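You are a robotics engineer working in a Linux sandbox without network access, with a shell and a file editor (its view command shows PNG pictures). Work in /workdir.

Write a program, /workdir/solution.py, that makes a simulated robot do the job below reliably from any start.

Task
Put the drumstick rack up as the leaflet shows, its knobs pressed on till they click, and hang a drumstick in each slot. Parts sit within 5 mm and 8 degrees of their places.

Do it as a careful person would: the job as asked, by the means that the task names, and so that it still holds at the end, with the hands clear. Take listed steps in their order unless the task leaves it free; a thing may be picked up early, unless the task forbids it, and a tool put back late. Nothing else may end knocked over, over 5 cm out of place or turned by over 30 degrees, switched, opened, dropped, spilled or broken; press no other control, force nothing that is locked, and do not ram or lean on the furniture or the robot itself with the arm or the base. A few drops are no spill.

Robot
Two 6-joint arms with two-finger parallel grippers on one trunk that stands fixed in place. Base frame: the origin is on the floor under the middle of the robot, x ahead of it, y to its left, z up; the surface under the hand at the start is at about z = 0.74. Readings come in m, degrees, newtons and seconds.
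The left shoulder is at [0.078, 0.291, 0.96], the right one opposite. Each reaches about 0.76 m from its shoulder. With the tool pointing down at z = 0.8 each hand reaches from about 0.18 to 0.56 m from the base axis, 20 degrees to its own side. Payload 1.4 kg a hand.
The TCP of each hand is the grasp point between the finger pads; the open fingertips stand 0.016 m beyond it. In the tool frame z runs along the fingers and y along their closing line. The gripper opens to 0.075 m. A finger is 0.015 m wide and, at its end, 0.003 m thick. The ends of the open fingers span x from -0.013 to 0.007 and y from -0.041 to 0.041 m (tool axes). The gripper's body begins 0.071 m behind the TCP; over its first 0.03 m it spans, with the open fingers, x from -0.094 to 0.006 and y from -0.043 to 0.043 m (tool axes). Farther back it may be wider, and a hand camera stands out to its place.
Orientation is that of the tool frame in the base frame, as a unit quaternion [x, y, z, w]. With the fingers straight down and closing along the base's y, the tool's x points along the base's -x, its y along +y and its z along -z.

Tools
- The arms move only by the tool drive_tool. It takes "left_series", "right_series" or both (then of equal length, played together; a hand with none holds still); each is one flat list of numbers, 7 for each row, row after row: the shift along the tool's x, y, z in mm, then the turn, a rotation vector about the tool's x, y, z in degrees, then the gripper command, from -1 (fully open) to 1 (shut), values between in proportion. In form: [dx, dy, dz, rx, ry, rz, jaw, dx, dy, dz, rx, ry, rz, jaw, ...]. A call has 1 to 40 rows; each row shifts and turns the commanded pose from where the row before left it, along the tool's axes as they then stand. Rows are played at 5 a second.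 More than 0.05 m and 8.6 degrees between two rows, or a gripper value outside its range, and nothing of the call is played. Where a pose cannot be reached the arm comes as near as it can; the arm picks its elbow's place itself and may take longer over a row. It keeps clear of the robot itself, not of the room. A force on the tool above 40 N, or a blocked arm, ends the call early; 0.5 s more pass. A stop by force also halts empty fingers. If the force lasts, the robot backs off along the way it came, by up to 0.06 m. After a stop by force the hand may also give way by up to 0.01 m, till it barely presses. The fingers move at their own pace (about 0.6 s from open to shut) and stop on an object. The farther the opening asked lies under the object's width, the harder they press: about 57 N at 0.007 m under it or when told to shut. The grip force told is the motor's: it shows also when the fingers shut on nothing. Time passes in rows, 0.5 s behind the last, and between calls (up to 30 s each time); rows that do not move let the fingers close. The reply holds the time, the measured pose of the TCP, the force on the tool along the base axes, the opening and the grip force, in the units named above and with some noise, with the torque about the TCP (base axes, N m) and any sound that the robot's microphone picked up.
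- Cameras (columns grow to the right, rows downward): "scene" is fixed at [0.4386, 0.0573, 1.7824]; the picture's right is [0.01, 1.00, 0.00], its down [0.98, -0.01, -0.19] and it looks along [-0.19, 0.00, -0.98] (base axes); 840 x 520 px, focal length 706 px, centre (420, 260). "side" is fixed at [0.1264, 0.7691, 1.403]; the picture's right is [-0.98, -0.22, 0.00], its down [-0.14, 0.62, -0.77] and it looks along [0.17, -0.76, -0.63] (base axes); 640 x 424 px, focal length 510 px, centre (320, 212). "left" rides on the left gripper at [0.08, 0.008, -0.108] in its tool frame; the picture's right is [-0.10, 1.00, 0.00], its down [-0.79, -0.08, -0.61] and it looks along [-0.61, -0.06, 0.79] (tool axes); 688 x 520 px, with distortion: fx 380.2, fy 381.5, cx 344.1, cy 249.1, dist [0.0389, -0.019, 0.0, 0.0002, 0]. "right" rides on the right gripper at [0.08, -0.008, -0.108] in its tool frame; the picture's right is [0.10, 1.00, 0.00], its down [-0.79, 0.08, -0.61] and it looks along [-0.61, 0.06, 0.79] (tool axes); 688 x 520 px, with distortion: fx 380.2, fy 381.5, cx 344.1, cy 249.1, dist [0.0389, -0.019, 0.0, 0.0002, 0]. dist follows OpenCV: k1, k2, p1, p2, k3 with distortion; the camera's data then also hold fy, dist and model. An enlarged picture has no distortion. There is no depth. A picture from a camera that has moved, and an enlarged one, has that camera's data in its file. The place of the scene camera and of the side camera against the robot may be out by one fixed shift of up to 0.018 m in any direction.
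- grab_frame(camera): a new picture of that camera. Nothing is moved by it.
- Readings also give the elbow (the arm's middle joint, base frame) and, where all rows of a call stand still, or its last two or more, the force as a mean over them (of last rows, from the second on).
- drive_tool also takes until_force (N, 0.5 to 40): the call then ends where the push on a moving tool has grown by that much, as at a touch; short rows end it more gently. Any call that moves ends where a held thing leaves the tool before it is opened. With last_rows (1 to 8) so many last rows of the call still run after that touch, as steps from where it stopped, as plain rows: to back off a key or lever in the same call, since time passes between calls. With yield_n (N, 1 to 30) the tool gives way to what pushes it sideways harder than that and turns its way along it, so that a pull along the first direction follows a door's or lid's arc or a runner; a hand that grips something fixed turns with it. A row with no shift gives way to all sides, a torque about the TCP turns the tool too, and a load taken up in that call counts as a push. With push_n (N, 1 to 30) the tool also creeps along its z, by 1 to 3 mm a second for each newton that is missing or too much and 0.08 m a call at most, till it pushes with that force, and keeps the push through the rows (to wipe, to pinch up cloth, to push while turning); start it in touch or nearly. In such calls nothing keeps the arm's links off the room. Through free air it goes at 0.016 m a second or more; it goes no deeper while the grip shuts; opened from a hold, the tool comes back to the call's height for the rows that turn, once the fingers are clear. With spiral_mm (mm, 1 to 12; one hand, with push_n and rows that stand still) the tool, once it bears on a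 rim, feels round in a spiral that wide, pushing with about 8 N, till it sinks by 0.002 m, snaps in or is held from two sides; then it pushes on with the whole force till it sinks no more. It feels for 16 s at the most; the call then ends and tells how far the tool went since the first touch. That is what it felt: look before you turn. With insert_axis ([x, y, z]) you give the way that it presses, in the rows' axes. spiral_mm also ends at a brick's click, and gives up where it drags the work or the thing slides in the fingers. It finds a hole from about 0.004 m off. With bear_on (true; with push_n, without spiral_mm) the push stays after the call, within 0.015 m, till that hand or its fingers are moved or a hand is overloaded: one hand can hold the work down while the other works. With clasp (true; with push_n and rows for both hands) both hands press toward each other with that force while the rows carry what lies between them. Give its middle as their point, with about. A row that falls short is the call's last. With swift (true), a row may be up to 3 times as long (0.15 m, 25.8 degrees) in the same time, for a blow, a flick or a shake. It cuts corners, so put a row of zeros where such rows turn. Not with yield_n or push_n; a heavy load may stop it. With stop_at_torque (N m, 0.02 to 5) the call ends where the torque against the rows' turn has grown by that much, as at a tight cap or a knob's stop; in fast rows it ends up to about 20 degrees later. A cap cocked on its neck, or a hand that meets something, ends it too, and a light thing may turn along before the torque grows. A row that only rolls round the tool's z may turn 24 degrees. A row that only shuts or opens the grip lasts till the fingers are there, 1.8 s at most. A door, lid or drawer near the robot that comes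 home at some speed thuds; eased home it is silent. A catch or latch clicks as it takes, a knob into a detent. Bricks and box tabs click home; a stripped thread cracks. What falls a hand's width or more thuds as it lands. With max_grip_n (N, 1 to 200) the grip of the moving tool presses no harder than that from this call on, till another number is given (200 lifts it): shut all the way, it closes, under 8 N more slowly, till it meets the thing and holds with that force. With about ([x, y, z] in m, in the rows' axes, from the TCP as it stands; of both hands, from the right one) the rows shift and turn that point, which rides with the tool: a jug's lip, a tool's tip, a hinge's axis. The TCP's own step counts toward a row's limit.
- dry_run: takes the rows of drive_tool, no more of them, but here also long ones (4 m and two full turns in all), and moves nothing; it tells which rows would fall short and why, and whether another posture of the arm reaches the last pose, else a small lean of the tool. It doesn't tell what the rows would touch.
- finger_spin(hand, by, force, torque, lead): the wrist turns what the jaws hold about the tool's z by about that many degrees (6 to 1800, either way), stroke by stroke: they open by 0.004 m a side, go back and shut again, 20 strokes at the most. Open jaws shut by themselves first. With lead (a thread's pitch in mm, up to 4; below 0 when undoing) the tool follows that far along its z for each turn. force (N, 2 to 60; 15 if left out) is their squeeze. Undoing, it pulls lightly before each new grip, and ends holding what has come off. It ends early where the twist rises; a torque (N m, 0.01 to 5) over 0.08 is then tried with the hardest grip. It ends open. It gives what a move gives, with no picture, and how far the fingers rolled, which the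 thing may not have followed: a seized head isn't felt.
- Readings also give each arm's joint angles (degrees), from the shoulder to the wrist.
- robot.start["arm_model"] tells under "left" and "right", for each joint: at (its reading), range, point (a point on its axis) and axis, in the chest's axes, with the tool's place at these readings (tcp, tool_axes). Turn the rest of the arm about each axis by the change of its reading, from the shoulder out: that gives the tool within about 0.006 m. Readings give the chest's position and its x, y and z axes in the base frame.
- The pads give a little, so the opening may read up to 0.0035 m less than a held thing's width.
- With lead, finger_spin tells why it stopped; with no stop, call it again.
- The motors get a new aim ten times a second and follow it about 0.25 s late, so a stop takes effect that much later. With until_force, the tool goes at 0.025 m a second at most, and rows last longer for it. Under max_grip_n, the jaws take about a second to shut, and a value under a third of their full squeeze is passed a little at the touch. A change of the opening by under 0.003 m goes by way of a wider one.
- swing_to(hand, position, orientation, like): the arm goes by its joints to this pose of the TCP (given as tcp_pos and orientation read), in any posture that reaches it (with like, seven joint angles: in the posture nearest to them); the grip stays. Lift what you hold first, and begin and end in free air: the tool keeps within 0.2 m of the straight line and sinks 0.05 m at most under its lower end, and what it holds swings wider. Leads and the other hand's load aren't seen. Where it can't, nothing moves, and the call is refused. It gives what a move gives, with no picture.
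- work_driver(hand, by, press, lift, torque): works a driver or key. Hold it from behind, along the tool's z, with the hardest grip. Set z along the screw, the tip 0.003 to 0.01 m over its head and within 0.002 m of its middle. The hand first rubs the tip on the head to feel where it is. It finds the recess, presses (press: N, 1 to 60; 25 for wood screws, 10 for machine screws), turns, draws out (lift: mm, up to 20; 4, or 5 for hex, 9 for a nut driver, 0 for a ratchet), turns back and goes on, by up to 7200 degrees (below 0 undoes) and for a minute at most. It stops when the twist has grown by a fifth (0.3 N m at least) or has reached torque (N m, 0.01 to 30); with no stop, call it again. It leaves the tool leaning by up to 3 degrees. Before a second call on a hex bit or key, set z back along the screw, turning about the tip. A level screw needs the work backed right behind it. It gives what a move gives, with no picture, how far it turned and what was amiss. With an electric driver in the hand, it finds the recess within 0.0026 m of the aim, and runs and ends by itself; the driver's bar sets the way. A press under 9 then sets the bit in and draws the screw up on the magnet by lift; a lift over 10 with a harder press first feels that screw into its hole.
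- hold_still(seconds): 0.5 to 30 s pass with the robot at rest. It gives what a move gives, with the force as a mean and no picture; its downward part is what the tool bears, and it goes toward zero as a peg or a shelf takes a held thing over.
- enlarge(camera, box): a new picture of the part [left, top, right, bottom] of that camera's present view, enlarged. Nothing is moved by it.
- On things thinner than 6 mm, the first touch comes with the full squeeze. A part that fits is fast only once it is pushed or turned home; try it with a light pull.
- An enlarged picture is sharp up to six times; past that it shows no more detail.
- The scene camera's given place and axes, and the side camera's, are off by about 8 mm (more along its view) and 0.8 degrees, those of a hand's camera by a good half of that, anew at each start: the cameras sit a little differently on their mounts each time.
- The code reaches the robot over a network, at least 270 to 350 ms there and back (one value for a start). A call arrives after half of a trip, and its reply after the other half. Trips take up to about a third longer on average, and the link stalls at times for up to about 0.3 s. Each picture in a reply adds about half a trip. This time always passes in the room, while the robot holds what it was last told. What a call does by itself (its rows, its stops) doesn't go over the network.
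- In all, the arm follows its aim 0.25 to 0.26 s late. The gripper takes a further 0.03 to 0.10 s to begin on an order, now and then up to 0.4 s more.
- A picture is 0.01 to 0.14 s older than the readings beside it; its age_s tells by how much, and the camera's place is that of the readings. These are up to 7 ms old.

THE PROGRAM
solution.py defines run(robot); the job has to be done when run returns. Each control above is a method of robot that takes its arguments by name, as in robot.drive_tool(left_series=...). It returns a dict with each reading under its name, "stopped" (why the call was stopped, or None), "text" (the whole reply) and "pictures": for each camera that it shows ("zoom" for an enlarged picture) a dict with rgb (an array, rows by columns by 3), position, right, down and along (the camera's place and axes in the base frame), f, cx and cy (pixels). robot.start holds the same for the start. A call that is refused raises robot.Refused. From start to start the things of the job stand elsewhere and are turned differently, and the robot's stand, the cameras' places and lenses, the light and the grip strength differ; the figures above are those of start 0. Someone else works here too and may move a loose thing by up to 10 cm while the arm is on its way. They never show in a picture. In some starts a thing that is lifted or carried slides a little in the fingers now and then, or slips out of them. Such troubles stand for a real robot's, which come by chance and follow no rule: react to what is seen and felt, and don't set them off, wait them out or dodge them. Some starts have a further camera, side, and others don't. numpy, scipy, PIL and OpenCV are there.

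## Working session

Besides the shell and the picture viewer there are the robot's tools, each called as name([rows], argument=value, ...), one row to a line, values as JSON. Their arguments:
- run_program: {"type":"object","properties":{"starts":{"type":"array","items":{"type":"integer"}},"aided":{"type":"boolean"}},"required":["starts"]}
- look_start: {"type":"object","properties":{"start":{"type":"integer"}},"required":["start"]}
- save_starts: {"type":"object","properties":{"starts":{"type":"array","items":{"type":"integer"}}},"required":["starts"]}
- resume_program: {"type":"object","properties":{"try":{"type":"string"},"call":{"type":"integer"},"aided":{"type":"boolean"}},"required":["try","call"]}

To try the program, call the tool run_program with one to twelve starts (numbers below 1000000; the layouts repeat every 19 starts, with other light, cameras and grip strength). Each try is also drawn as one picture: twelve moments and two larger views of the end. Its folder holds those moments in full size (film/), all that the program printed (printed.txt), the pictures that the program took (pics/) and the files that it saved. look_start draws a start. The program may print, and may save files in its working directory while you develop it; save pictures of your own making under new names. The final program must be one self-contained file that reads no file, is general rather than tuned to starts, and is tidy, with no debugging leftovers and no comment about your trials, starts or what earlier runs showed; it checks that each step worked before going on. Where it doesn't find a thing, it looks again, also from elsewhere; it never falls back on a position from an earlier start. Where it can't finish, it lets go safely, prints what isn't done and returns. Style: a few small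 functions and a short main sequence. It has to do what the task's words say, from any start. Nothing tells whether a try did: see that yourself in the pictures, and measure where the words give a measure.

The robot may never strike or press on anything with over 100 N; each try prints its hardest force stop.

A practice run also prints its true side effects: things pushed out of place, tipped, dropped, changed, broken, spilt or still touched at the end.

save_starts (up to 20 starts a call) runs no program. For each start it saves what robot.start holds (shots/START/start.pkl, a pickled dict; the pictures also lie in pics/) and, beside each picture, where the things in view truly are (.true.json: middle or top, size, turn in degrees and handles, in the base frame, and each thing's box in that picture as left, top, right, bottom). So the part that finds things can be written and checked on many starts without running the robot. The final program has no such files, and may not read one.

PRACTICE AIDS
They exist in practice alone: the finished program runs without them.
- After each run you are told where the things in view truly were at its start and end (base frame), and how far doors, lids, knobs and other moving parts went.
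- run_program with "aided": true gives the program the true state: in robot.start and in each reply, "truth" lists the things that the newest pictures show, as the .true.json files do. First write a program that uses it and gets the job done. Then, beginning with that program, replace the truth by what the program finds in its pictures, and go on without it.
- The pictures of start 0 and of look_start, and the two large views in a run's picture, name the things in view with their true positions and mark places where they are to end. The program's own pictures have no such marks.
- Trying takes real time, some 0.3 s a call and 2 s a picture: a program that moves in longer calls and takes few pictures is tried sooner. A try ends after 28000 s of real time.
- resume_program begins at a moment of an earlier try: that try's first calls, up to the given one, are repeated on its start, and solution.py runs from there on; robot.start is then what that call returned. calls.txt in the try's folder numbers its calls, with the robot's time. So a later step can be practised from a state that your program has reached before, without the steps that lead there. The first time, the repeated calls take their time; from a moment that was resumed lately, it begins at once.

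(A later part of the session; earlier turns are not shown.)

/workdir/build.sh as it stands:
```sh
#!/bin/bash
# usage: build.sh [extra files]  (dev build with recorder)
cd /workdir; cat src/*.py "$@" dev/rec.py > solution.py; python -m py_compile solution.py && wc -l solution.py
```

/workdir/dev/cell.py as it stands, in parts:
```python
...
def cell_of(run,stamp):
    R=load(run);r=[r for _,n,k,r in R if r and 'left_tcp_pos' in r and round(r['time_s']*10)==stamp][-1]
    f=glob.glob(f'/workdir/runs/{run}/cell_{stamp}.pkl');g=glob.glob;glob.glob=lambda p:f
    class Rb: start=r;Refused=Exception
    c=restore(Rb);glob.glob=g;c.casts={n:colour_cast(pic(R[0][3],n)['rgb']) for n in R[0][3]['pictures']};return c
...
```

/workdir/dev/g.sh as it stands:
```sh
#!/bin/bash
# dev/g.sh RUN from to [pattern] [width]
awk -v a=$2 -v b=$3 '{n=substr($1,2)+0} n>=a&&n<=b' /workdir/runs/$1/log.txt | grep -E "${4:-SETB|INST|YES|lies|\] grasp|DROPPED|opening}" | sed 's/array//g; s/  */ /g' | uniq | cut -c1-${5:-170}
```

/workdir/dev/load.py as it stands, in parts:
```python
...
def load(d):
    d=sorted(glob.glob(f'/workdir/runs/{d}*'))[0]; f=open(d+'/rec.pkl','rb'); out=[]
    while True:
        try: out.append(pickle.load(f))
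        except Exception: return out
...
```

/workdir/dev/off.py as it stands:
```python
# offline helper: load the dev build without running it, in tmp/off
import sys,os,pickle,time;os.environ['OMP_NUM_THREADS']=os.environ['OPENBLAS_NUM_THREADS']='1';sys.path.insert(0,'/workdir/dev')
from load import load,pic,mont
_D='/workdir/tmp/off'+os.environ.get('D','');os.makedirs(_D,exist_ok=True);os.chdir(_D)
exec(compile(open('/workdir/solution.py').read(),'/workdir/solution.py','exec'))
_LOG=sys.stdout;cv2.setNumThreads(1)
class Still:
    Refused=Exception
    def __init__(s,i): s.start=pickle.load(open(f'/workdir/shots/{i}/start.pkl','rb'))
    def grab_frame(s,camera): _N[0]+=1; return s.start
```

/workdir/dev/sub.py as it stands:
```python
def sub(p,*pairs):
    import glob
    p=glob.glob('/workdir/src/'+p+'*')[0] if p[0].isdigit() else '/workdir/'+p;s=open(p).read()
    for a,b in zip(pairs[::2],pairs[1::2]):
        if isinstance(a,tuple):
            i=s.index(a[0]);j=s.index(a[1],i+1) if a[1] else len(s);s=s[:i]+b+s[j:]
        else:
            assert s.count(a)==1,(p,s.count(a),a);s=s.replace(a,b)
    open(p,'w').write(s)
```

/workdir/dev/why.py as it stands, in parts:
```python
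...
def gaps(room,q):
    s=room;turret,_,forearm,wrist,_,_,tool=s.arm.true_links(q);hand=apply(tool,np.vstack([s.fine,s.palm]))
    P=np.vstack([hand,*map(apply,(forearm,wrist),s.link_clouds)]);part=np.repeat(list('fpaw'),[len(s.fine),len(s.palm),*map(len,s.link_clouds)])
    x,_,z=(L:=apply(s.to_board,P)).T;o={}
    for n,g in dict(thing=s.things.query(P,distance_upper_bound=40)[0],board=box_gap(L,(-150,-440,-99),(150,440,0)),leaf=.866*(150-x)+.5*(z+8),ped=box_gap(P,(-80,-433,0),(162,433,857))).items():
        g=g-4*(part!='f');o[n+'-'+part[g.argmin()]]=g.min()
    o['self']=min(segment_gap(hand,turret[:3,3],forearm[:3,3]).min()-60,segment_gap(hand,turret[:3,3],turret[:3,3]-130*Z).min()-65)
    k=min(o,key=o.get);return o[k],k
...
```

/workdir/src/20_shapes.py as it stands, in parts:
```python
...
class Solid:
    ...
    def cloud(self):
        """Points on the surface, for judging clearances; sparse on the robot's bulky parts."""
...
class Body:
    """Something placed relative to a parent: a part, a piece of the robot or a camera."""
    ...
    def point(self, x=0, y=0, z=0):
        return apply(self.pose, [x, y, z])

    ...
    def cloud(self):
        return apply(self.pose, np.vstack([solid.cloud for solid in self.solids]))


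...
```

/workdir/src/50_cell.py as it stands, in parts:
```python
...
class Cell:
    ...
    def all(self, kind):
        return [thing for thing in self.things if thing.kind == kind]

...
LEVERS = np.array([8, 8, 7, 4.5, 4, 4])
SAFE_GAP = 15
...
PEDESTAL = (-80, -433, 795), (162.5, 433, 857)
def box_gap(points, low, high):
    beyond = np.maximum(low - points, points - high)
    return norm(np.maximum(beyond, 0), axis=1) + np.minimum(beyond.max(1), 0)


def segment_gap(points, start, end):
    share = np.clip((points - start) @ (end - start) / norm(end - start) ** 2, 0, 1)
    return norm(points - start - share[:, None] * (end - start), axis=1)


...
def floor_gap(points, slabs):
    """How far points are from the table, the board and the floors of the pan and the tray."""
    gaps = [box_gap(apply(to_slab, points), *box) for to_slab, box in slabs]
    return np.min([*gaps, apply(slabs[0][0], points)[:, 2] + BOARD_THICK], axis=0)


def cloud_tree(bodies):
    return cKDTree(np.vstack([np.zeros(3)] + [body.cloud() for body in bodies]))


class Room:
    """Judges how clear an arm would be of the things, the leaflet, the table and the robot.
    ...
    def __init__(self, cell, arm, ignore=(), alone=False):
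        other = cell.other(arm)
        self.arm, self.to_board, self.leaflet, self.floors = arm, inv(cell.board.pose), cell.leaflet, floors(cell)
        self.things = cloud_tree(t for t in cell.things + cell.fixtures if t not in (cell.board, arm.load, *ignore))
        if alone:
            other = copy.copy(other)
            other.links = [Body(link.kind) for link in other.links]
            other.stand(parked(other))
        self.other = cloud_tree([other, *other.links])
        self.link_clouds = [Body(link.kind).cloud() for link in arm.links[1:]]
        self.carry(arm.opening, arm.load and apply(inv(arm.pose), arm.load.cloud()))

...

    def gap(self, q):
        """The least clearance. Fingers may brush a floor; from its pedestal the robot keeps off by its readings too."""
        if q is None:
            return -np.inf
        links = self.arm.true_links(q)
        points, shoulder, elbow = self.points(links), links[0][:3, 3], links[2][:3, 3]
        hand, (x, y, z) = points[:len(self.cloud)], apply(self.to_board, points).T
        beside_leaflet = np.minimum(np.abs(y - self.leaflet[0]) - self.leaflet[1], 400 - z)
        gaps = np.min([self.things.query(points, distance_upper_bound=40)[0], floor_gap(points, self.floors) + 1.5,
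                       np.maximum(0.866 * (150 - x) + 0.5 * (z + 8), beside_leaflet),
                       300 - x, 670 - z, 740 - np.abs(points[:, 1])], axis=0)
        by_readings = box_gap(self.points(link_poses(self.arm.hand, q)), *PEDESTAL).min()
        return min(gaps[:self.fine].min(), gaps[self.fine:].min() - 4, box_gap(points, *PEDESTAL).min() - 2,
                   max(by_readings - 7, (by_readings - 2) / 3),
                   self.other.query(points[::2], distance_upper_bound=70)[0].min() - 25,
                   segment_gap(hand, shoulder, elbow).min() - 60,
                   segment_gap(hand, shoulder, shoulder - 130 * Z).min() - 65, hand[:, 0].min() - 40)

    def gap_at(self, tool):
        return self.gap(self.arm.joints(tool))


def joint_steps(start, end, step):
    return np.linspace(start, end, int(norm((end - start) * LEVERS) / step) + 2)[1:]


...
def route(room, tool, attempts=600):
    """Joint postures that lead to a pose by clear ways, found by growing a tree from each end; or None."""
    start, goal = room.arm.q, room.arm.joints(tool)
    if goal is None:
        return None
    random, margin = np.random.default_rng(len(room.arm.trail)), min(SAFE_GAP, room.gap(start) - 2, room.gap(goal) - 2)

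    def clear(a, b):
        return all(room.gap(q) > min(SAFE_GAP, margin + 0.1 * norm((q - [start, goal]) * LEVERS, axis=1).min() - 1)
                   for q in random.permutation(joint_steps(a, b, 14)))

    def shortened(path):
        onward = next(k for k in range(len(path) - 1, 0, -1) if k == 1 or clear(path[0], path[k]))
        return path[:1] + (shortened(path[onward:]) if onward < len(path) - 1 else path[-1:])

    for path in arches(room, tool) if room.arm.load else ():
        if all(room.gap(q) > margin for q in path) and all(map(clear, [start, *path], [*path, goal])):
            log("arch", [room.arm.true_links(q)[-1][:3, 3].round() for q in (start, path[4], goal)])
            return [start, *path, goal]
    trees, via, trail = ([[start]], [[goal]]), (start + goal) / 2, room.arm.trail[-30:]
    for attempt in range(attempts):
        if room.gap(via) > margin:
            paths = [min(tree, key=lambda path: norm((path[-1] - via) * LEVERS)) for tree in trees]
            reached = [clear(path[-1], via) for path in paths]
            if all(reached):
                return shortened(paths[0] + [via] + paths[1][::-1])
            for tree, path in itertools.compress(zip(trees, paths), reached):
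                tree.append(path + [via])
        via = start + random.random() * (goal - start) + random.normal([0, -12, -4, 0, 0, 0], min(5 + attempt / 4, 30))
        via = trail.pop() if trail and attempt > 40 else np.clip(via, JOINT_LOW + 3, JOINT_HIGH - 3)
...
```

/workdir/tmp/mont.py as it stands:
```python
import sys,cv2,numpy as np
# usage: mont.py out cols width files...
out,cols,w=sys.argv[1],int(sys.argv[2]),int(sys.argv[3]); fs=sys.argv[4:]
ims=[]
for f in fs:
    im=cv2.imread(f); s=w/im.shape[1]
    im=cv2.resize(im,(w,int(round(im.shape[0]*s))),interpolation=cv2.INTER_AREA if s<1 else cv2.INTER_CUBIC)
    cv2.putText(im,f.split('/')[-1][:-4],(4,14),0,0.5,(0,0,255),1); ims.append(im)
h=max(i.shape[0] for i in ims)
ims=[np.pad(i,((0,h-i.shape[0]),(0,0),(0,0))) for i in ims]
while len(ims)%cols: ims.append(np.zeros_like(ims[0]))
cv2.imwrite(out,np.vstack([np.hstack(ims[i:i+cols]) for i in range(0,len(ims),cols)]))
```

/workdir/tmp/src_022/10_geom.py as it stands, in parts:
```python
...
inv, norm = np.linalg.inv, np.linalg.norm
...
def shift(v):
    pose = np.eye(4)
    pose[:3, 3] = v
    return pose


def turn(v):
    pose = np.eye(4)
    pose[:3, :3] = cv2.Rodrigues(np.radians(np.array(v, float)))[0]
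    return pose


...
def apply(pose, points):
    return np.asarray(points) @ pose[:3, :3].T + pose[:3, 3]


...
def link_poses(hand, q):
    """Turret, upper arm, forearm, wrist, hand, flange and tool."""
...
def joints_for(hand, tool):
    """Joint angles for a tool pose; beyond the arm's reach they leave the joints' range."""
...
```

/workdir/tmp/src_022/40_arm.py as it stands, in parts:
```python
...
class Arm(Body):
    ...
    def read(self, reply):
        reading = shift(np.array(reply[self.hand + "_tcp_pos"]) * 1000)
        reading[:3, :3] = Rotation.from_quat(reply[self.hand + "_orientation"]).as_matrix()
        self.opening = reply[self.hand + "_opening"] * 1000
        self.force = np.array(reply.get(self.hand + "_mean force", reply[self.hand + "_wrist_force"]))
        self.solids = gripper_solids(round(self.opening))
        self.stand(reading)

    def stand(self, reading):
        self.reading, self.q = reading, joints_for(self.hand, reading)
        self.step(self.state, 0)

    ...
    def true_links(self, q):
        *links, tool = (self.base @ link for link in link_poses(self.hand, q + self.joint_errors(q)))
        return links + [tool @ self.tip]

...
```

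```bash
cd /workdir; for s in 161 162 165; do echo == $s; dev/g.sh 023_start$s 24 75 'SETB|INST|YES|\] grasp [0-9]|opening|guide|arch|at grasp|reply|GRIP' 170 | sed 's/drum\[[^]]*\] *//g; s/bar\[[^]]*\] *//g; s/knob\[[^]]*\] *//g' | head -28; done
```

```text
== 161
[24 64s] grasp 12.649411764705881 ('right', 'post', ([ 339.98, -210.49, 769.51])) (([ 0., 0., 99.]), 12, 16, 0, -8, 8.5, 0, 0, 0)
[29 87s] grasp 12.649411764705881 ('right', 'post', ([ 339.43, -210.97, 769.07])) (([ 0., 0., 99.]), 12, 16, 0, -8, 8.5, 0, 0, 0)
[34 103s] at grasp [ 0.08 0.89 -0.17 0.07 -0.23 0.09] [-3.09 -0.34 1.22]
[35 105s] opening 11.1 [-1. -0.11 2.19]
[37 107s] err post[-1.2, -0.0, -0.7] yaw -90.0 tilt 90 (est 90) GRIP [0.2, 0.1, 0.2, -0.0, -0.1, 0.0]
[38 116s] arch [([ 442., -210., 818.]), ([376., -21., 865.]), ([410., 168., 912.])]
[41 126s] err post[-0.4, 0.3, -0.5] yaw -74.0 tilt 1 (est 2) GRIP [0.2, 0.1, 0.1, -0.0, 0.2, 0.2]
[42 136s] reply drive_tool {'left hand out of reach, approached as far as the arm can': 'row 33 (row 33: the arm would meet the other arm; short by 0.02 m and 3.0 degrees
[45 136s] err post[-0.8, -0.5, -1.3] yaw -74.0 tilt 1 (est 1) GRIP [1.7, 0.1, -1.0, -0.0, -0.2, 0.2]
[46 146s] reply drive_tool {'left hand out of reach, approached as far as the arm can': 'row 22 (row 22: the arm would meet the other arm; short by 0.01 m and 4.0 degrees
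[49 146s] err post[-1.0, -0.7, -0.8] yaw -74.0 tilt 1 (est 1) GRIP [1.6, 0.1, -1.0, -0.0, -0.1, 0.2]
[51 151s] guide [ 0. -0. 39.] [ 0.36 0.17 -0.27 0.1 0. -0.01] F [-1.48 -3.02 0.6 ]
[53 151s] err post[0.6, -1.6, -1.3] yaw -74.0 tilt 0 (est 0) GRIP [1.7, 0.1, -1.0, -0.0, -0.1, 0.2]
[53 151s] strayed YES post 0.46 [ 5.98 0.14 -4.22 0.33 0.05 0.15]
[58 160s] guide [ 0. -0. 32.5] [ 0.03 0.06 -0.49 0.07 0.1 0.04] F [ 1.21 3.9 -3.61]
[60 163s] guide [-0. -0. 24.] [ 0.45 1.69 1.69 0.41 -0.19 0.02] F [-1.99 -4.35 1.26]
[61 165s] guide [ 0. -0. 9.] [ 6.17 6.6 14.6 2.66 -1.79 -1.15] F [-2.36 -4.12 6.75]
[63 169s] guide [ 0. -0. 32.5] [-4.25 -2.9 -7.43 -1.36 1.3 0.62] F [ 1.03 2.03 -3.21]
[63 169s] SETBACK something is in the hand's way
[64 171s] reply drive_tool {'right hand out of reach, approached as far as the arm can': 'row 4 (row 4: the arm would meet the other arm; short by 0.008 m and 0.0 degrees
[66 178s] err post[-6.5, -1.5, -3.2] yaw -69.0 tilt 4 (est 3) GRIP [7.7, 0.2, -5.2, 0.4, -0.1, 0.4]
[67 187s] arch [([412., 168., 908.]), ([415., 168., 913.]), ([417., 169., 918.])]
[69 190s] err post[-2.1, -2.3, -5.4] yaw -69.0 tilt 2 (est 2) GRIP [7.8, 0.1, -3.1, 0.4, -1.7, 0.3]
[70 200s] reply drive_tool {'left hand out of reach, approached as far as the arm can': 'row 32 (row 32: the arm would meet the other arm; short by 0.011 m and 2.0 degree
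[73 200s] err post[-0.6, -0.8, -1.7] yaw -69.0 tilt 2 (est 1) GRIP [2.6, 0.1, -0.7, 0.4, 0.4, 0.3]
== 162
[24 62s] grasp 12.649411764705881 ('right', 'post', ([ 337.56, -275.18, 768.88])) (([ 0., 0., 99.]), 12, 16, 0, -8, 8.5, 0, 0, 0)
[29 84s] grasp 12.649411764705881 ('right', 'post', ([ 338.34, -275.45, 768.4 ])) (([ 0., 0., 99.]), 12, 16, 0, -8, 8.5, 0, 0, 0)
[34 100s] at grasp [ 0.73 0.58 0.33 -0.05 -0.21 0.17] [-0.67 0.12 1.86]
[35 102s] opening 11.0 [ 3.34 0.13 -0.07]
[37 105s] err pan[-2.7, 0.4, -1.0] post[-4.1, -0.0, -3.3] yaw -90.0 tilt 89 (est 91) GRIP [0.2, 0.1, -0.4, -0.0, 1.7, 0.1]
[38 113s] arch [([ 439., -275., 817.]), ([351., -56., 864.]), ([413., 163., 911.])]
[41 124s] err post[1.2, -0.2, -3.7] yaw -23.0 tilt 1 (est 3) GRIP [0.2, 0.2, -1.1, -0.0, 2.0, 0.0]
[45 130s] err post[0.2, -1.7, -4.4] yaw -23.0 tilt 1 (est 1) GRIP [0.3, -0.1, -4.1, 0.1, -0.8, 0.3]
[49 140s] err post[-1.6, -0.6, -0.9] yaw -22.0 tilt 1 (est 1) GRIP [-0.8, -0.0, -4.1, 0.0, -0.4, 0.2]
[51 146s] guide [ 0. 0. 39.] [ 0.35 -0.12 -0.12 -0.07 0.02 0.09] F [-2.84 -2.72 0.63]
[53 146s] err post[-0.9, 0.4, 0.0] yaw -22.0 tilt 0 (est 0) GRIP [-0.8, -0.0, -4.1, -0.0, -0.5, 0.2]
[55 150s] guide [-0. 0. 32.5] [ 0.6 0.01 -0.35 0.03 0.02 0.05] F [ 0.03 0.27 -1.91]
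[56 152s] guide [ 0. 0. 24.] [0.12 0.86 3.05 0.22 0.04 0.22] F [-1.07 -0.57 2.57]
[58 156s] guide [-0. 0. 9.] [ 1.97 3.25 3.78 0.93 -0.59 -0.05] F [ 1.67 2.52 -1.87]
[60 160s] guide [-0. 0. 32.5] [-1.85 -3.23 -4.35 -1.07 0.82 -0.06] F [ 0.32 0.53 -4.16]
[60 160s] SETBACK something is in the hand's way
[63 167s] err post[-2.0, -1.4, -1.1] yaw -17.0 tilt 0 (est 2) GRIP [-0.8, -0.0, -4.1, -0.0, -0.5, 0.3]
[65 173s] err post[-3.8, -1.1, -0.0] yaw -17.0 tilt 0 (est 2) GRIP [-0.8, -0.0, -4.1, -0.0, -0.5, 0.3]
[67 188s] arch [([414., 163., 929.]), ([414., 166., 920.]), ([414., 168., 911.])]
[69 191s] err post[-3.8, 1.0, -0.9] yaw -46.0 tilt 2 (est 2) GRIP [-0.9, -0.0, -3.8, 0.0, -1.9, 0.1]
[73 201s] err post[-1.6, 0.3, -0.6] yaw -46.0 tilt 2 (est 2) GRIP [-0.6, -0.1, -3.8, -0.0, -2.1, 0.1]
== 165
[24 62s] grasp 12.649411764705881 ('right', 'post', ([ 340.78, -177.04, 770.67])) (([ 0., 0., 99.]), 12, 16, 0, -8, 8.5, 0, 0, 0)
[29 85s] grasp 12.649411764705881 ('right', 'post', ([ 339.29, -176.6 , 770.03])) (([ 0., 0., 99.]), 12, 16, 0, -8, 8.5, 0, 0, 0)
[33 103s] strayed YES post 0.24 [ 0.61 -1.86 -0.87 -0.06 0.16 -0.19]
[35 108s] at grasp [-0.01 -0.16 0.93 -0.01 -0.19 0.27] [-0.24 0.5 0.88]
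[36 110s] opening 11.1 [4.44 1.81 0. ]
[38 112s] err pan[-2.9, -0.6, 0.4] post[-1.2, -1.0, -1.7] yaw -90.0 tilt 89 (est 89) GRIP [-0.5, 0.1, -2.1, -0.0, -0.6, 0.2]
[39 119s] arch [([ 441., -177., 818.]), ([376., 45., 865.]), ([410., 268., 912.])]
[42 129s] err post[-2.6, -0.7, 0.7] yaw -74.0 tilt 2 (est 2) GRIP [-0.4, 0.1, -2.7, 0.0, 0.0, 0.1]
[43 138s] reply drive_tool {'left hand out of reach, approached as far as the arm can': 'row 29 (row 29: the arm would meet the other arm; short by 0.004 m and 1.0 degree
[46 138s] err pan[-2.6, -0.5, 0.6] post[-3.0, -0.3, -0.0] yaw -74.0 tilt 2 (est 2) GRIP [1.6, -0.1, -4.4
[50 147s] err pan[-2.7, -0.4, 0.6] post[-3.2, -0.2, 0.7] yaw -74.0 tilt 2 (est 2) GRIP [1.5, -0.1, -4.3, -0.0, -0.2, 0.1]
[51 151s] guide [-0. 0. 39.] [ 0.91 0.28 0.61 -0.04 0.02 0.04] F [-2.66 -5.62 -0.01]
[53 151s] err pan[-2.8, -0.4, 0.5] post[-1.0, -2.4, -0.3] yaw -74.0 tilt 0 (est 0) GRIP [1.5, -0.1, -4.3, -0.0, -0.2, 0.1]
[53 151s] strayed YES post 0.5 [-0.29 -0.39 -4.53 -0.21 0.26 -0.09]
[55 156s] guide [ 0. 0. 32.5] [0.07 0.5 0.44 0.02 0.04 0.07] F [-0.1 0.29 -0.11]
[57 159s] guide [ 0. 0. 24.] [ 3.01 3.14 5.18 1.13 -1.03 -0.39] F [-3.32 -7.73 4.19]
[58 161s] guide [ 0. 0. 32.5] [ 0.71 2.37 -1.98 0.89 -0.14 -0.23] F [2.11 4.06 0.1 ]
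[60 164s] guide [-0. 0. 39.] [-1.37 -3.69 -4.11 -1.57 0.49 0.56] F [-0.21 -0.35 -1.91]
[60 164s] SETBACK something is in the hand's way
[61 166s] reply drive_tool {'right hand out of reach, approached as far as the arm can': 'row 3 (row 3: the arm would meet the other arm; short by 0.005 m and 0.0 degrees
[63 171s] err pan[-2.9, -0.4, 0.4] post[-3.0, -2.5, 2.3] yaw -73.0 tilt 1 (est 2) 
[64 179s] arch [([418., 270., 916.]), ([417., 270., 914.]), ([417., 270., 913.])]
[66 182s] err post[-3.4, -1.6, 0.3] yaw -74.0 tilt 1 (est 2) GRIP [2.2, -0.3, -5.7, -0.3, 1.1, 0.1]
[67 191s] reply drive_tool {'left hand out of reach, approached as far as the arm can': 'row 29 (row 29: the arm would meet the other arm; short by 0.02 m and 3.0 degrees
[70 191s] err post[-3.8, -0.2, -0.1] yaw -74.0 tilt 1 (est 1) pan[-2.7, -0.2, 0.4] GRIP [1.5, -0.1, -4.3,
[74 196s] err post[-2.9, -0.1, 0.1] yaw -73.0 tilt 1 (est 1) pan[-2.9, -0.4, 0.3] dr
```

```bash
cd /workdir && grep -c "would meet the other arm" runs/02*/log.txt | tr '\n' ' ' | sed 's/runs.//g; s/.log.txt//g; s/_start/:/g'; echo; grep -h "out of reach" runs/02[0-3]*/log.txt | sed -E 's/.*\(row [0-9]+: ([^;]*);.*/\1/' | sort | uniq -c; dev/g.sh 023_start165 38 140 'SETB|INST|watch|reply|arch' 260 | sed 's/out of reach, approached as far as the arm can//'; python tmp/mont.py tmp/a.png 3 600 runs/023_start165/v0{44,45,46,48,49,53}.jpg
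```

```text
020:133:0 020:134:0 020:135:0 020:136:0 020:137:0 020:139:0 020:141:0 020:142:0 020:144:0 020:145:0 022:150:0 022:151:1 022:152:0 022:153:0 022:154:0 022:155:0 022:156:0 022:157:0 022:158:0 022:159:0 023:160:0 023:161:4 023:162:0 023:163:0 023:164:0 023:165:3 023:166:0 023:167:0 
      8 the arm would meet the other arm
      2 the arm would meet the robot's body
[39 119s] arch [([ 441., -177., 818.]), ([376., 45., 865.]), ([410., 268., 912.])]
[42 129s] watch left from [ 41.65 -146.83 210.49]
[43 138s] reply drive_tool {'left hand ': 'row 29 (row 29: the arm would meet the other arm; short by 0.004 m and 1.0 degrees)'}
[46 138s] watch left from [109.48 157.19 175.8 ]
[60 164s] SETBACK something is in the hand's way
[61 166s] reply drive_tool {'right hand ': 'row 3 (row 3: the arm would meet the other arm; short by 0.005 m and 0.0 degrees)'}
[64 179s] arch [([418., 270., 916.]), ([417., 270., 914.]), ([417., 270., 913.])]
[66 182s] watch left from [ 41.65 -146.83 210.49]
[67 191s] reply drive_tool {'left hand ': 'row 29 (row 29: the arm would meet the other arm; short by 0.02 m and 3.0 degrees)'}
[70 191s] watch left from [147.98 -37.35 210.49]
[88 215s] INSTALLED left post 0.10276525671984958 [-0.09 0.04 -0.04 -0.16 -0.17 -0. ]
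[90 218s] watch right from [ 12.47 146.82 135.23]
[91 224s] reply drive_tool {'stopped': 'stopped in row 18 (right hand): the force on the tool passed its limit at 45 N (the readings are from after the stop); the commanded pose is now the measured one', 'stops so far': '1, the hardest at 45 N', 'stopped in ro
[91 224s] SETBACK stopped in row 18 (right hand): the force on the tool passed its limit at 45 N (the readings are from after the stop); the commanded pose is now the measured one
[92 227s] reply drive_tool {'stops so far': '1, the hardest at 45 N'}
[93 235s] reply drive_tool {'stops so far': '1, the hardest at 45 N'}
[94 244s] reply drive_tool {'stops so far': '1, the hardest at 45 N'}
[96 249s] reply drive_tool {'stops so far': '1, the hardest at 45 N'}
[98 257s] reply drive_tool {'stops so far': '1, the hardest at 45 N'}
[100 267s] reply drive_tool {'stops so far': '1, the hardest at 45 N'}
[101 274s] reply drive_tool {'stops so far': '1, the hardest at 45 N'}
[102 274s] watch right from [ -12.47 -146.82 135.23]
[103 280s] reply drive_tool {'stops so far': '1, the hardest at 45 N'}
[106 297s] reply drive_tool {'stops so far': '1, the hardest at 45 N'}
[108 300s] reply drive_tool {'stops so far': '1, the hardest at 45 N'}
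[110 303s] reply drive_tool {'stops so far': '1, the hardest at 45 N'}
[111 304s] reply drive_tool {'stops so far': '1, the hardest at 45 N'}
[112 306s] reply drive_tool {'stops so far': '1, the hardest at 45 N'}
[113 306s] arch [([ 441., -111., 819.]), ([403., -87., 866.]), ([415., -63., 913.])]
[114 314s] reply drive_tool {'stops so far': '1, the hardest at 45 N'}
[115 316s] reply drive_tool {'stops so far': '1, the hardest at 45 N'}
[116 317s] reply drive_tool {'stops so far': '1, the hardest at 45 N'}
[116 317s] SETBACK the post slipped out of the fingers
[117 319s] reply drive_tool {'stops so far': '1, the hardest at 45 N'}
[118 322s] reply drive_tool {'stops so far': '1, the hardest at 45 N'}
[119 329s] reply drive_tool {'stops so far': '1, the hardest at 45 N'}
[121 334s] reply drive_tool {'stops so far': '1, the hardest at 45 N'}
[123 341s] reply drive_tool {'stops so far': '1, the hardest at 45 N'}
[125 354s] reply drive_tool {'stops so far': '1, the hardest at 45 N'}
[127 359s] reply drive_tool {'stops so far': '1, the hardest at 45 N'}
[129 371s] reply drive_tool {'stops so far': '1, the hardest at 45 N'}
[130 379s] reply drive_tool {'stops so far': '1, the hardest at 45 N'}
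[131 379s] watch right from [ -12.47 -146.82 135.23]
[132 385s] reply drive_tool {'stops so far': '1, the hardest at 45 N'}
[135 400s] reply drive_tool {'stops so far': '1, the hardest at 45 N'}
[137 403s] reply drive_tool {'stops so far': '1, the hardest at 45 N'}
[139 406s] reply drive_tool {'stops so far': '1, the hardest at 45 N'}
[140 408s] reply drive_tool {'stops so far': '1, the hardest at 45 N'}
```

View /workdir/tmp/a.png

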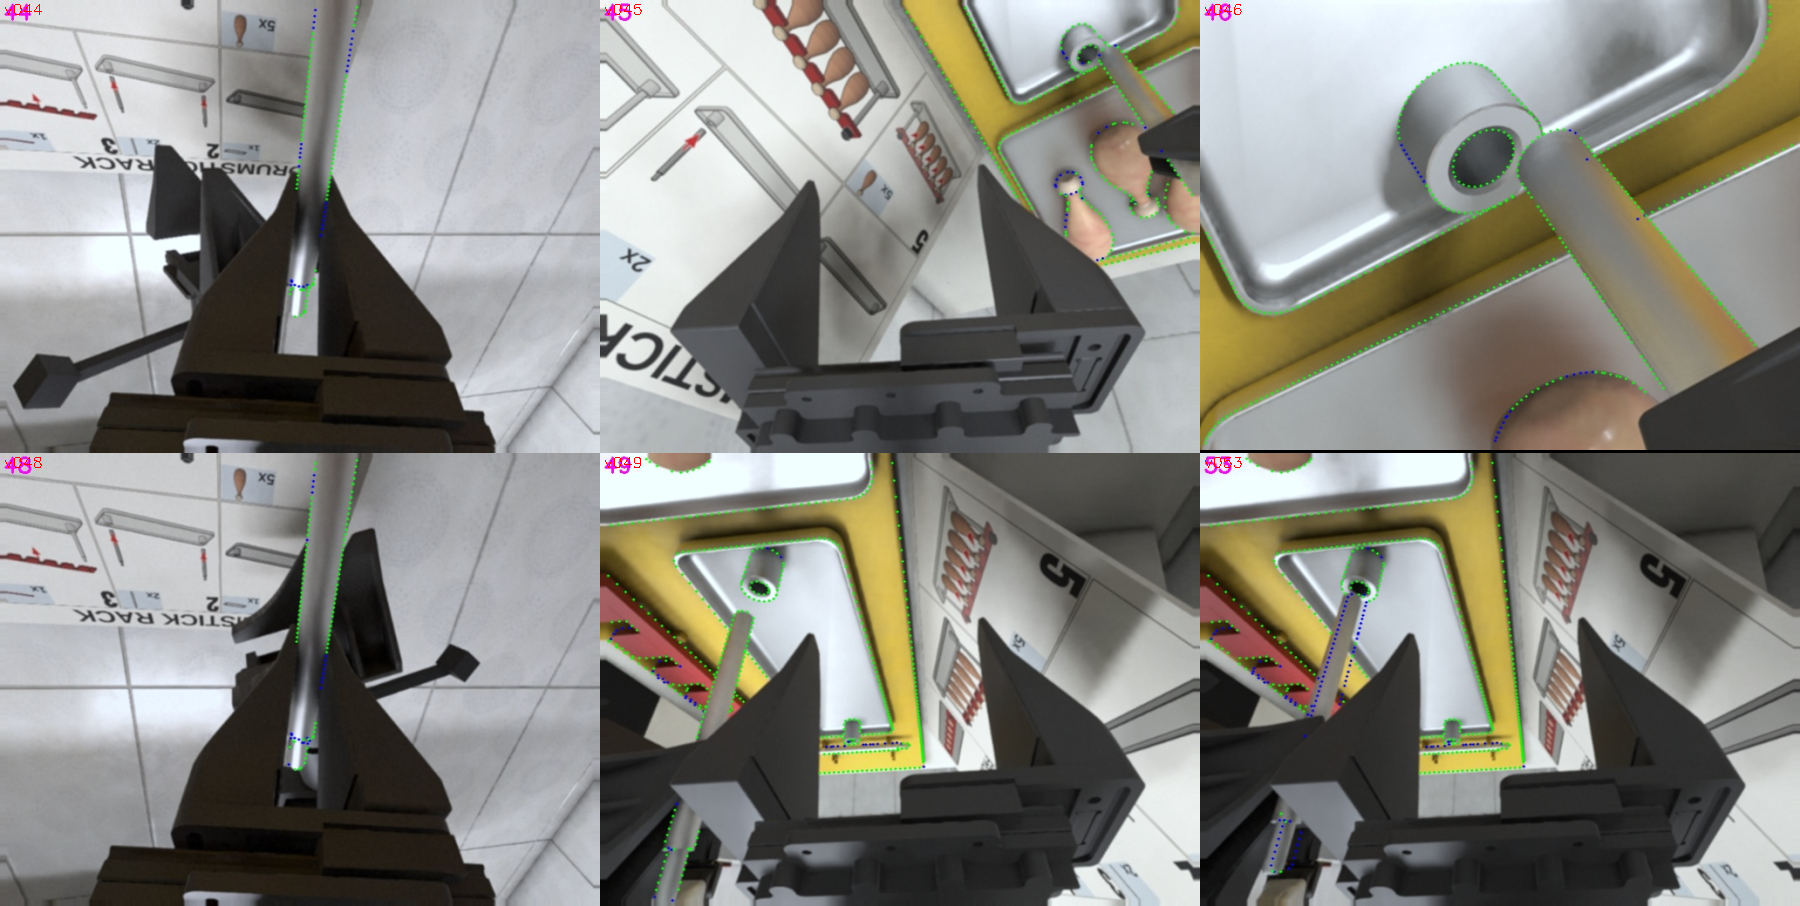

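View /workdir/runs/023_start165/film.png

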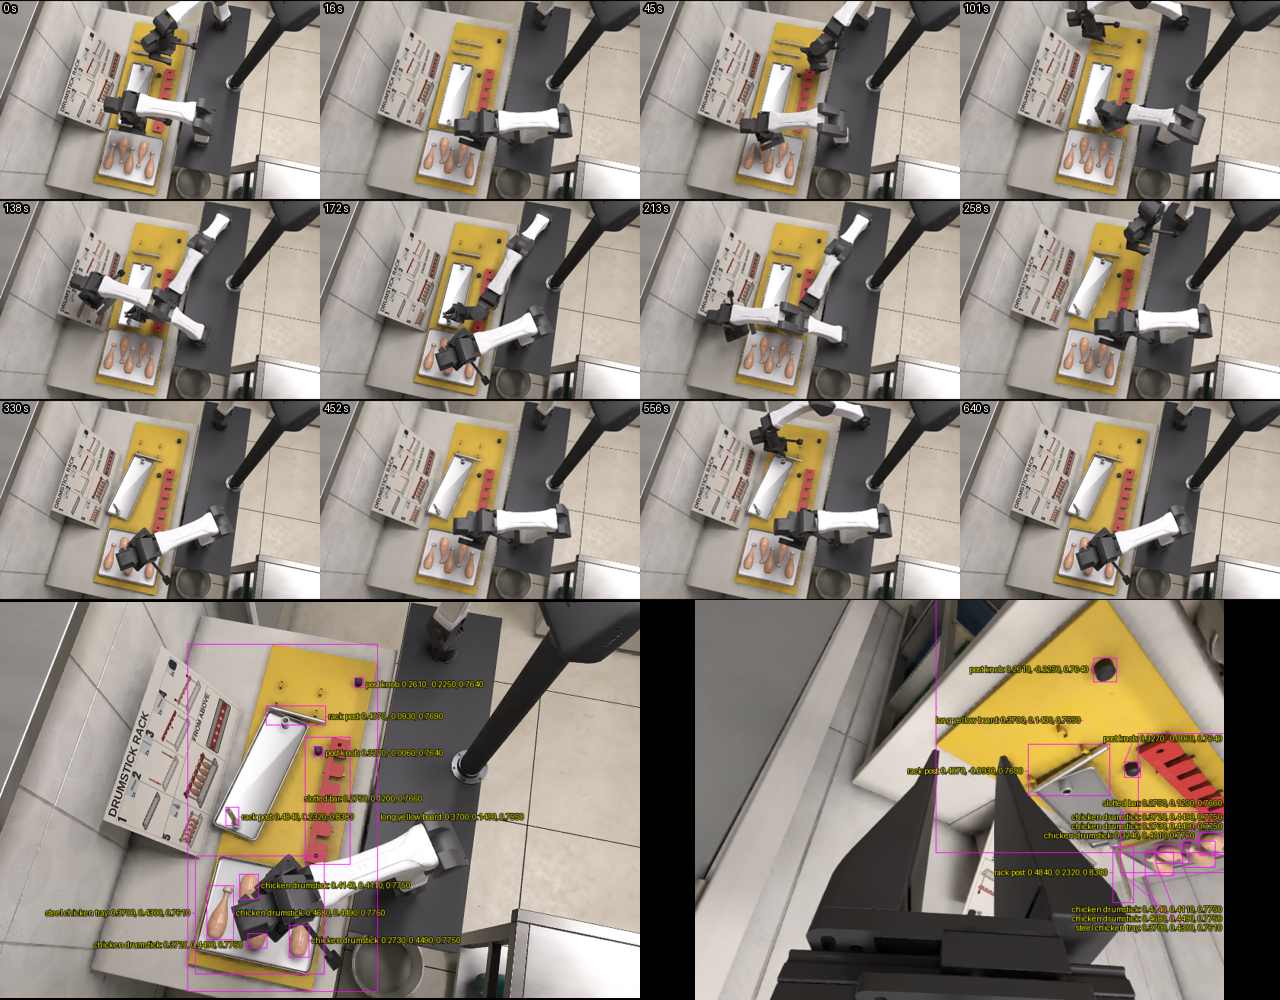

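```bash
cd /workdir && cat > tmp/r5.py <<'EOF'
exec(open('/workdir/dev/cell.py').read())
_LOG=open(os.devnull,'w')
def near(c):
    o={}
    for a in [c.left,*c.left.links]:
        for b in [c.right,*c.right.links]:
            d=cloud_tree([a]).query(b.cloud())[0].min()
            if d<60: o['L '+a.kind+'/R '+b.kind]=round(d)
    return o
if __name__=='__main__':
  for d,calls in (('023_start165',(43,47,51,55,60,61,67,71,86,89,91)),('023_start161',(42,46,51,61,64,70)),('023_start162',(42,46,51,58))):
    R=[r for r in load(d) if r[3] is not None];c=cell_of(d,round(R[24][3]['time_s']*10))
    for n in calls:
        if 'left_tcp_pos' not in R[n][3]: continue
        for a in c.arms: a.read(R[n][3])
        print(d[-3:],n,near(c),c.left.q.round(),c.right.q.round(),c.right.point().round(),c.right.force)
  R=[r for r in load('023_start165') if r[3] is not None];print(R[91][3]['text'][:900])
  c=cell_of('023_start165',round(R[89][3]['time_s']*10));room=Room(c,c.right);P=c.right.reading
  for k,row in enumerate(np.reshape(R[91][2]['right_series'],(-1,7))[:20]):
    P=P@shift(row[:3])@turn(row[3:6]);q=joints_for('right',P);c.right.stand(P);print(k+1,q.round(),c.right.point().round(),round(room.gap(q)),row[6],near(c))
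EOF
python tmp/r5.py
```

```text
165 43 {'L upper arm/R gripper': 38, 'L upper arm/R forearm': 18, 'L upper arm/R wrist': 4} [ 7. 42. 55. 73. 92. 67.] [ 70.  66.  50.  -6. 148.  15.] [409. 266. 913.] [-1.2 -2.7 -0.2]
165 47 {'L gripper/R gripper': 42, 'L upper arm/R gripper': 26, 'L upper arm/R forearm': 27, 'L upper arm/R wrist': 4} [ -4.  45.  64.  72.  69. -94.] [ 70.  66.  50.  -6. 148.  15.] [409. 266. 912.] [-0.8 -1.9  0.2]
165 51 {'L gripper/R gripper': 40, 'L upper arm/R gripper': 39, 'L upper arm/R forearm': 36, 'L upper arm/R wrist': 5} [ -4.  45.  64.  72.  69. -94.] [ 70.  68.  50. -11. 148.  12.] [414. 269. 902.] [-2.66 -5.62 -0.01]
165 55 {'L gripper/R gripper': 39, 'L upper arm/R gripper': 47, 'L upper arm/R forearm': 39, 'L upper arm/R wrist': 8} [ -4.  45.  64.  72.  69. -94.] [ 69.  70.  48. -12. 148.  12.] [418. 270. 894.] [-0.1   0.29 -0.11]
165 60 {'L gripper/R gripper': 39, 'L upper arm/R gripper': 45, 'L upper arm/R forearm': 38, 'L upper arm/R wrist': 7} [ -4.  45.  64.  72.  69. -94.] [ 69.  70.  48. -10. 148.  12.] [417. 269. 896.] [-0.21 -0.35 -1.91]
165 61 {'L gripper/R gripper': 32, 'L upper arm/R gripper': 30, 'L upper arm/R forearm': 27, 'L upper arm/R wrist': 5} [ -4.  45.  64.  72.  69. -94.] [ 69.  68.  47.  -8. 148.  11.] [417. 269. 917.] [ 3.4  6.1 -2.9]
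165 67 {'L gripper/R gripper': 49, 'L upper arm/R gripper': 38, 'L upper arm/R forearm': 22, 'L upper arm/R wrist': 2} [ 4. 43. 55. 73. 94. 56.] [ 69.  67.  49.  -9. 148.  12.] [415. 267. 913.] [ 1.3  4.  -2.6]
165 71 {'L gripper/R gripper': 51, 'L upper arm/R gripper': 33, 'L upper arm/R forearm': 34, 'L upper arm/R wrist': 2} [ -6.  44.  63.  74.  93. 113.] [ 69.  67.  49.  -9. 148.  12.] [415. 267. 913.] [ 1.1  3.6 -1.8]
165 86 {'L upper arm/R gripper': 29, 'L upper arm/R forearm': 36, 'L upper arm/R wrist': 6} [ -6.  44.  63.  74.  93. 113.] [ 72.  65.  59. -18. 151.  13.] [388. 264. 896.] [ 2.5  5.1 -1.2]
165 89 {'L upper arm/R gripper': 28, 'L upper arm/R forearm': 36, 'L upper arm/R wrist': 6} [ -6.  44.  63.  74.  93. 113.] [ 72.  65.  59. -18. 151.  13.] [388. 264. 896.] [ 1.93  5.13 -1.43]
165 91 {'L gripper/R gripper': 33} [ -6.  45.  63.  74.  93. 113.] [ 46.  61.  49.  21. 104.  66.] [528. 186. 895.] [-5.3 -5.2 -1.2]
161 42 {'L gripper/R gripper': 52, 'L upper arm/R gripper': 49, 'L upper arm/R wrist': 6} [22. 51. 40. 83. 93. 62.] [ 67.  44.  95. -33. 145.  13.] [408. 168. 909.] [-0.5 -1.7 -0.6]
161 46 {'L gripper/R gripper': 49, 'L upper arm/R gripper': 50, 'L upper arm/R wrist': 7} [ 20.  53.  45.  80.  85. -81.] [ 67.  44.  95. -33. 145.  13.] [408. 168. 909.] [ 0.1 -0.9 -1.1]
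161 51 {'L gripper/R gripper': 49, 'L upper arm/R gripper': 59, 'L upper arm/R wrist': 8} [ 20.  53.  45.  80.  85. -80.] [ 66.  47.  95. -38. 145.  13.] [412. 169. 897.] [-1.48 -3.02  0.6 ]
161 61 {'L gripper/R gripper': 45, 'L upper arm/R wrist': 20} [ 20.  53.  45.  80.  85. -81.] [ 66.  50.  94. -45. 146.  11.] [419. 172. 887.] [-2.36 -4.12  6.75]
161 64 {'L gripper/R gripper': 45, 'L upper arm/R gripper': 50, 'L upper arm/R wrist': 5} [ 20.  53.  45.  80.  85. -81.] [ 66.  44.  94. -31. 144.  13.] [413. 168. 906.] [-0.1  0.  -4.5]
161 70 {'L gripper/R gripper': 55, 'L upper arm/R gripper': 51, 'L upper arm/R wrist': 4} [22. 51. 38. 82. 92. 61.] [ 66.  44.  94. -35. 144.  11.] [417. 167. 916.] [ 0.8  2.7 -2.9]
162 42 {'L gripper/R gripper': 44} [  5.  14. 106.  53.  89.  18.] [ 50.  38. 112. -51.  81.   1.] [411. 161. 904.] [-2.7 -1.6  0.9]
162 46 {'L gripper/R gripper': 55} [ -6.  26. 111.  45.  39. -98.] [ 50.  38. 112. -51.  81.   1.] [411. 161. 904.] [-1.3 -1.8 -0.3]
162 51 {'L gripper/R gripper': 47} [ -5.  26. 111.  45.  39. -98.] [ 50.  40. 110. -52.  81.  -1.] [418. 165. 894.] [-2.84 -2.72  0.63]
162 58 {'L gripper/R gripper': 42} [ -5.  26. 111.  46.  39. -99.] [ 50.  46. 110. -58.  81.  -0.] [418. 167. 867.] [ 1.67  2.52 -1.87]
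time_s: 224.3
left_tcp_pos: [0.5297, 0.3168, 0.8902]
left_orientation: [0.862, -0.507, -0.024, -0.014]
left_wrist_force: [0.3, 0.4, 0.5]
left_moment: [-0.03, 0.01, -0.02]
left_opening: 0.075
left_grip_force: 0.0
left_joint angles: [-6.0, 44.5, 0.0, 62.9, 73.9, 92.9, 113.2]
left_elbow: [0.2641, 0.321, 1.1478]
right_tcp_pos: [0.5324, 0.1863, 0.8928]
right_orientation: [0.21, 0.877, 0.288, 0.324]
right_wrist_force: [-5.3, -5.2, -1.2]
right_moment: [0.12, -0.01, 0.05]
right_opening: 0.075
right_grip_force: 0.1
right_joint angles: [45.9, 61.0, 0.0, 48.2, 20.9, 103.7, 66.5]
right_elbow: [0.235, -0.1201, 1.0881]
right joints allow a turn about the tool's z of: [50.0, -40.0]
chest position: [0.0002, -0.0002, 0.96]
chest axes: [[1.0, -0.0006, -0.0001], [0.0006, 1.0, -0.0001], [0.0001, 0.0001, 1.0]]
stops so far: 1, the hardest at 45 N
stopped in row 18 (right hand): the force on the tool passed i
1 [ 70.  65.  59. -13. 149.  17.] [401. 257. 886.] -17 -1.0 {'L upper arm/R gripper': 42, 'L upper arm/R forearm': 44, 'L upper arm/R wrist': 8}
2 [ 68.  65.  58.  -9. 147.  20.] [415. 248. 880.] -7 -1.0 {'L upper arm/R gripper': 58, 'L upper arm/R forearm': 54, 'L upper arm/R wrist': 18}
3 [ 67.  64.  57.  -5. 146.  23.] [428. 239. 874.] 5 -1.0 {'L upper arm/R wrist': 33}
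4 [ 65.  64.  57.  -1. 144.  27.] [440. 228. 868.] 11 -1.0 {'L upper arm/R wrist': 46}
5 [ 63.  64.  56.   3. 142.  30.] [451. 217. 861.] 17 -1.0 {'L gripper/R gripper': 59}
6 [ 61.  64.  56.   7. 140.  34.] [461. 204. 855.] 21 -1.0 {'L gripper/R gripper': 56}
7 [ 59.  64.  55.  12. 138.  37.] [471. 191. 849.] 30 -1.0 {}
8 [ 57.  64.  54.  16. 136.  41.] [479. 177. 844.] 32 -1.0 {}
9 [ 56.  63.  54.  20. 134.  44.] [486. 162. 839.] 32 -1.0 {}
10 [ 54.  63.  53.  24. 132.  48.] [492. 147. 834.] 34 -1.0 {}
11 [ 52.  63.  53.  28. 130.  51.] [497. 131. 830.] 42 -1.0 {}
12 [ 50.  63.  52.  33. 128.  55.] [501. 115. 826.] 36 -1.0 {}
13 [ 48.  63.  51.  37. 127.  58.] [503.  98. 823.] 31 -1.0 {}
14 [ 46.  62.  51.  41. 125.  62.] [505.  82. 821.] 28 -1.0 {}
15 [ 45.  62.  50.  45. 123.  65.] [506.  65. 819.] 25 -1.0 {}
16 [ 43.  62.  50.  49. 121.  69.] [506.  48. 818.] 24 -1.0 {}
17 [ 41.  62.  49.  54. 119.  72.] [505.  31. 817.] 24 -1.0 {}
18 [ 39.  62.  48.  58. 117.  76.] [503.  15. 818.] 26 -1.0 {}
19 [ 37.  62.  48.  62. 115.  79.] [500.  -2. 819.] 29 -1.0 {}
20 [ 36.  61.  47.  66. 113.  83.] [496. -18. 821.] 32 -1.0 {}
```

```bash
cd /workdir && cat > tmp/e1.py <<'EOF'
exec(open('/workdir/dev/sub.py').read())
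sub('50','''        self.link_clouds = [Body(link.kind).cloud() for link in arm.links[1:]]
''','''        self.upper_cloud, *self.link_clouds = (Body(link.kind).cloud() for link in arm.links)
''',('    def gap(self, q):','    def gap_at'),'''    def gaps(self, q):
        """The clearances from the things, the surroundings, the other arm and the rest of the robot.

        Fingers may brush a floor. From its pedestal the robot keeps off by its readings too.
        """
        if q is None:
            return np.full(4, -np.inf)
        links = self.arm.true_links(q)
        points, shoulder, elbow = self.points(links), links[0][:3, 3], links[2][:3, 3]
        hand, (x, y, z) = points[:len(self.cloud)], apply(self.to_board, points).T
        beside_leaflet = np.minimum(np.abs(y - self.leaflet[0]) - self.leaflet[1], 400 - z)
        surroundings = np.min([floor_gap(points, self.floors) + 1.5, 300 - x, 670 - z, 740 - np.abs(points[:, 1]),
                               np.maximum(0.866 * (150 - x) + 0.5 * (z + 8), beside_leaflet)], axis=0)
        things, bulk = self.things.query(points, distance_upper_bound=40)[0], 4 * (np.arange(len(x)) >= self.fine)
        other = self.other.query(np.vstack([points, apply(links[1], self.upper_cloud)])[::2], distance_upper_bound=70)[0]
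        by_readings = box_gap(self.points(link_poses(self.arm.hand, q)), *PEDESTAL).min()
        own = min(box_gap(points, *PEDESTAL).min() - 2, max(by_readings - 7, (by_readings - 2) / 3),
                  segment_gap(hand, shoulder, elbow).min() - 60,
                  segment_gap(hand, shoulder, shoulder - 130 * Z).min() - 65, hand[:, 0].min() - 40)
        return np.array([(things - bulk).min(), (surroundings - bulk).min(), other.min() - 25, own])

    def gap(self, q):
        return self.gaps(q).min()

''',('    random, margin = np','    def shortened'),'''    random = np.random.default_rng(len(room.arm.trail))
    margin = np.minimum(room.gaps(start), room.gaps(goal)) - 2
    margin = np.minimum(margin, np.clip(margin.min(), SAFE_GAP / 3, SAFE_GAP))

    def needed(q):
        return np.minimum(SAFE_GAP, margin + 0.1 * norm((q - [start, goal]) * LEVERS, axis=1).min() - 1)

    def clear(a, b):
        return all((room.gaps(q) > needed(q)).all() for q in random.permutation(joint_steps(a, b, 14)))

''','all(room.gap(q) > margin for q in path)','all((room.gaps(q) > margin).all() for q in path)','if room.gap(via) > margin:','if (room.gaps(via) > margin).all():')
EOF
python tmp/e1.py; ./build.sh; cat dev/drops.py | head -30; python dev/drops.py 023
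```

```text
2012 solution.py
# montage of the scene after each drop: python dev/drops.py 022 [ymin ymax]
exec(open('/workdir/dev/off.py').read())
import glob,re
ims=[];lo,hi=map(float,sys.argv[2:4]) if sys.argv[2:] else (-.38,.2)
for d in sorted(glob.glob('/workdir/runs/'+sys.argv[1]+'*')):
    R=load(os.path.basename(d));b=np.array([t['centre'] for _,_,_,r in R if r for t in r.get('truth') or [] if 'board' in t['name']][0])
    for l in open(d+'/log.txt'):
        if 'SETBACK' in l and 'slipped' in l:
            n0=int(l[1:].split()[0]);e=[(n,r) for _,n,k,r in R if n>n0 and r and 'scene' in r.get('pictures',{})]
            if not e: continue
            p=pic(e[0][1],'scene');u,v=np.meshgrid(np.linspace(hi,lo,260),np.linspace(.18,-.18,int(260*.36/(hi-lo))));q=np.dstack([v,u,0*u])+b-p['position'];z=q@p['along']
            im=cv2.remap(p['rgb'],(p['cx']+p['f']*(q@p['right'])/z).astype('f4'),(p['cy']+p['f']*(q@p['down'])/z).astype('f4'),1);cv2.putText(im,'%s:%d'%(d[-3:],n0),(2,12),0,.45,(0,0,255),1);ims.append(im)
mont(ims,6)
```

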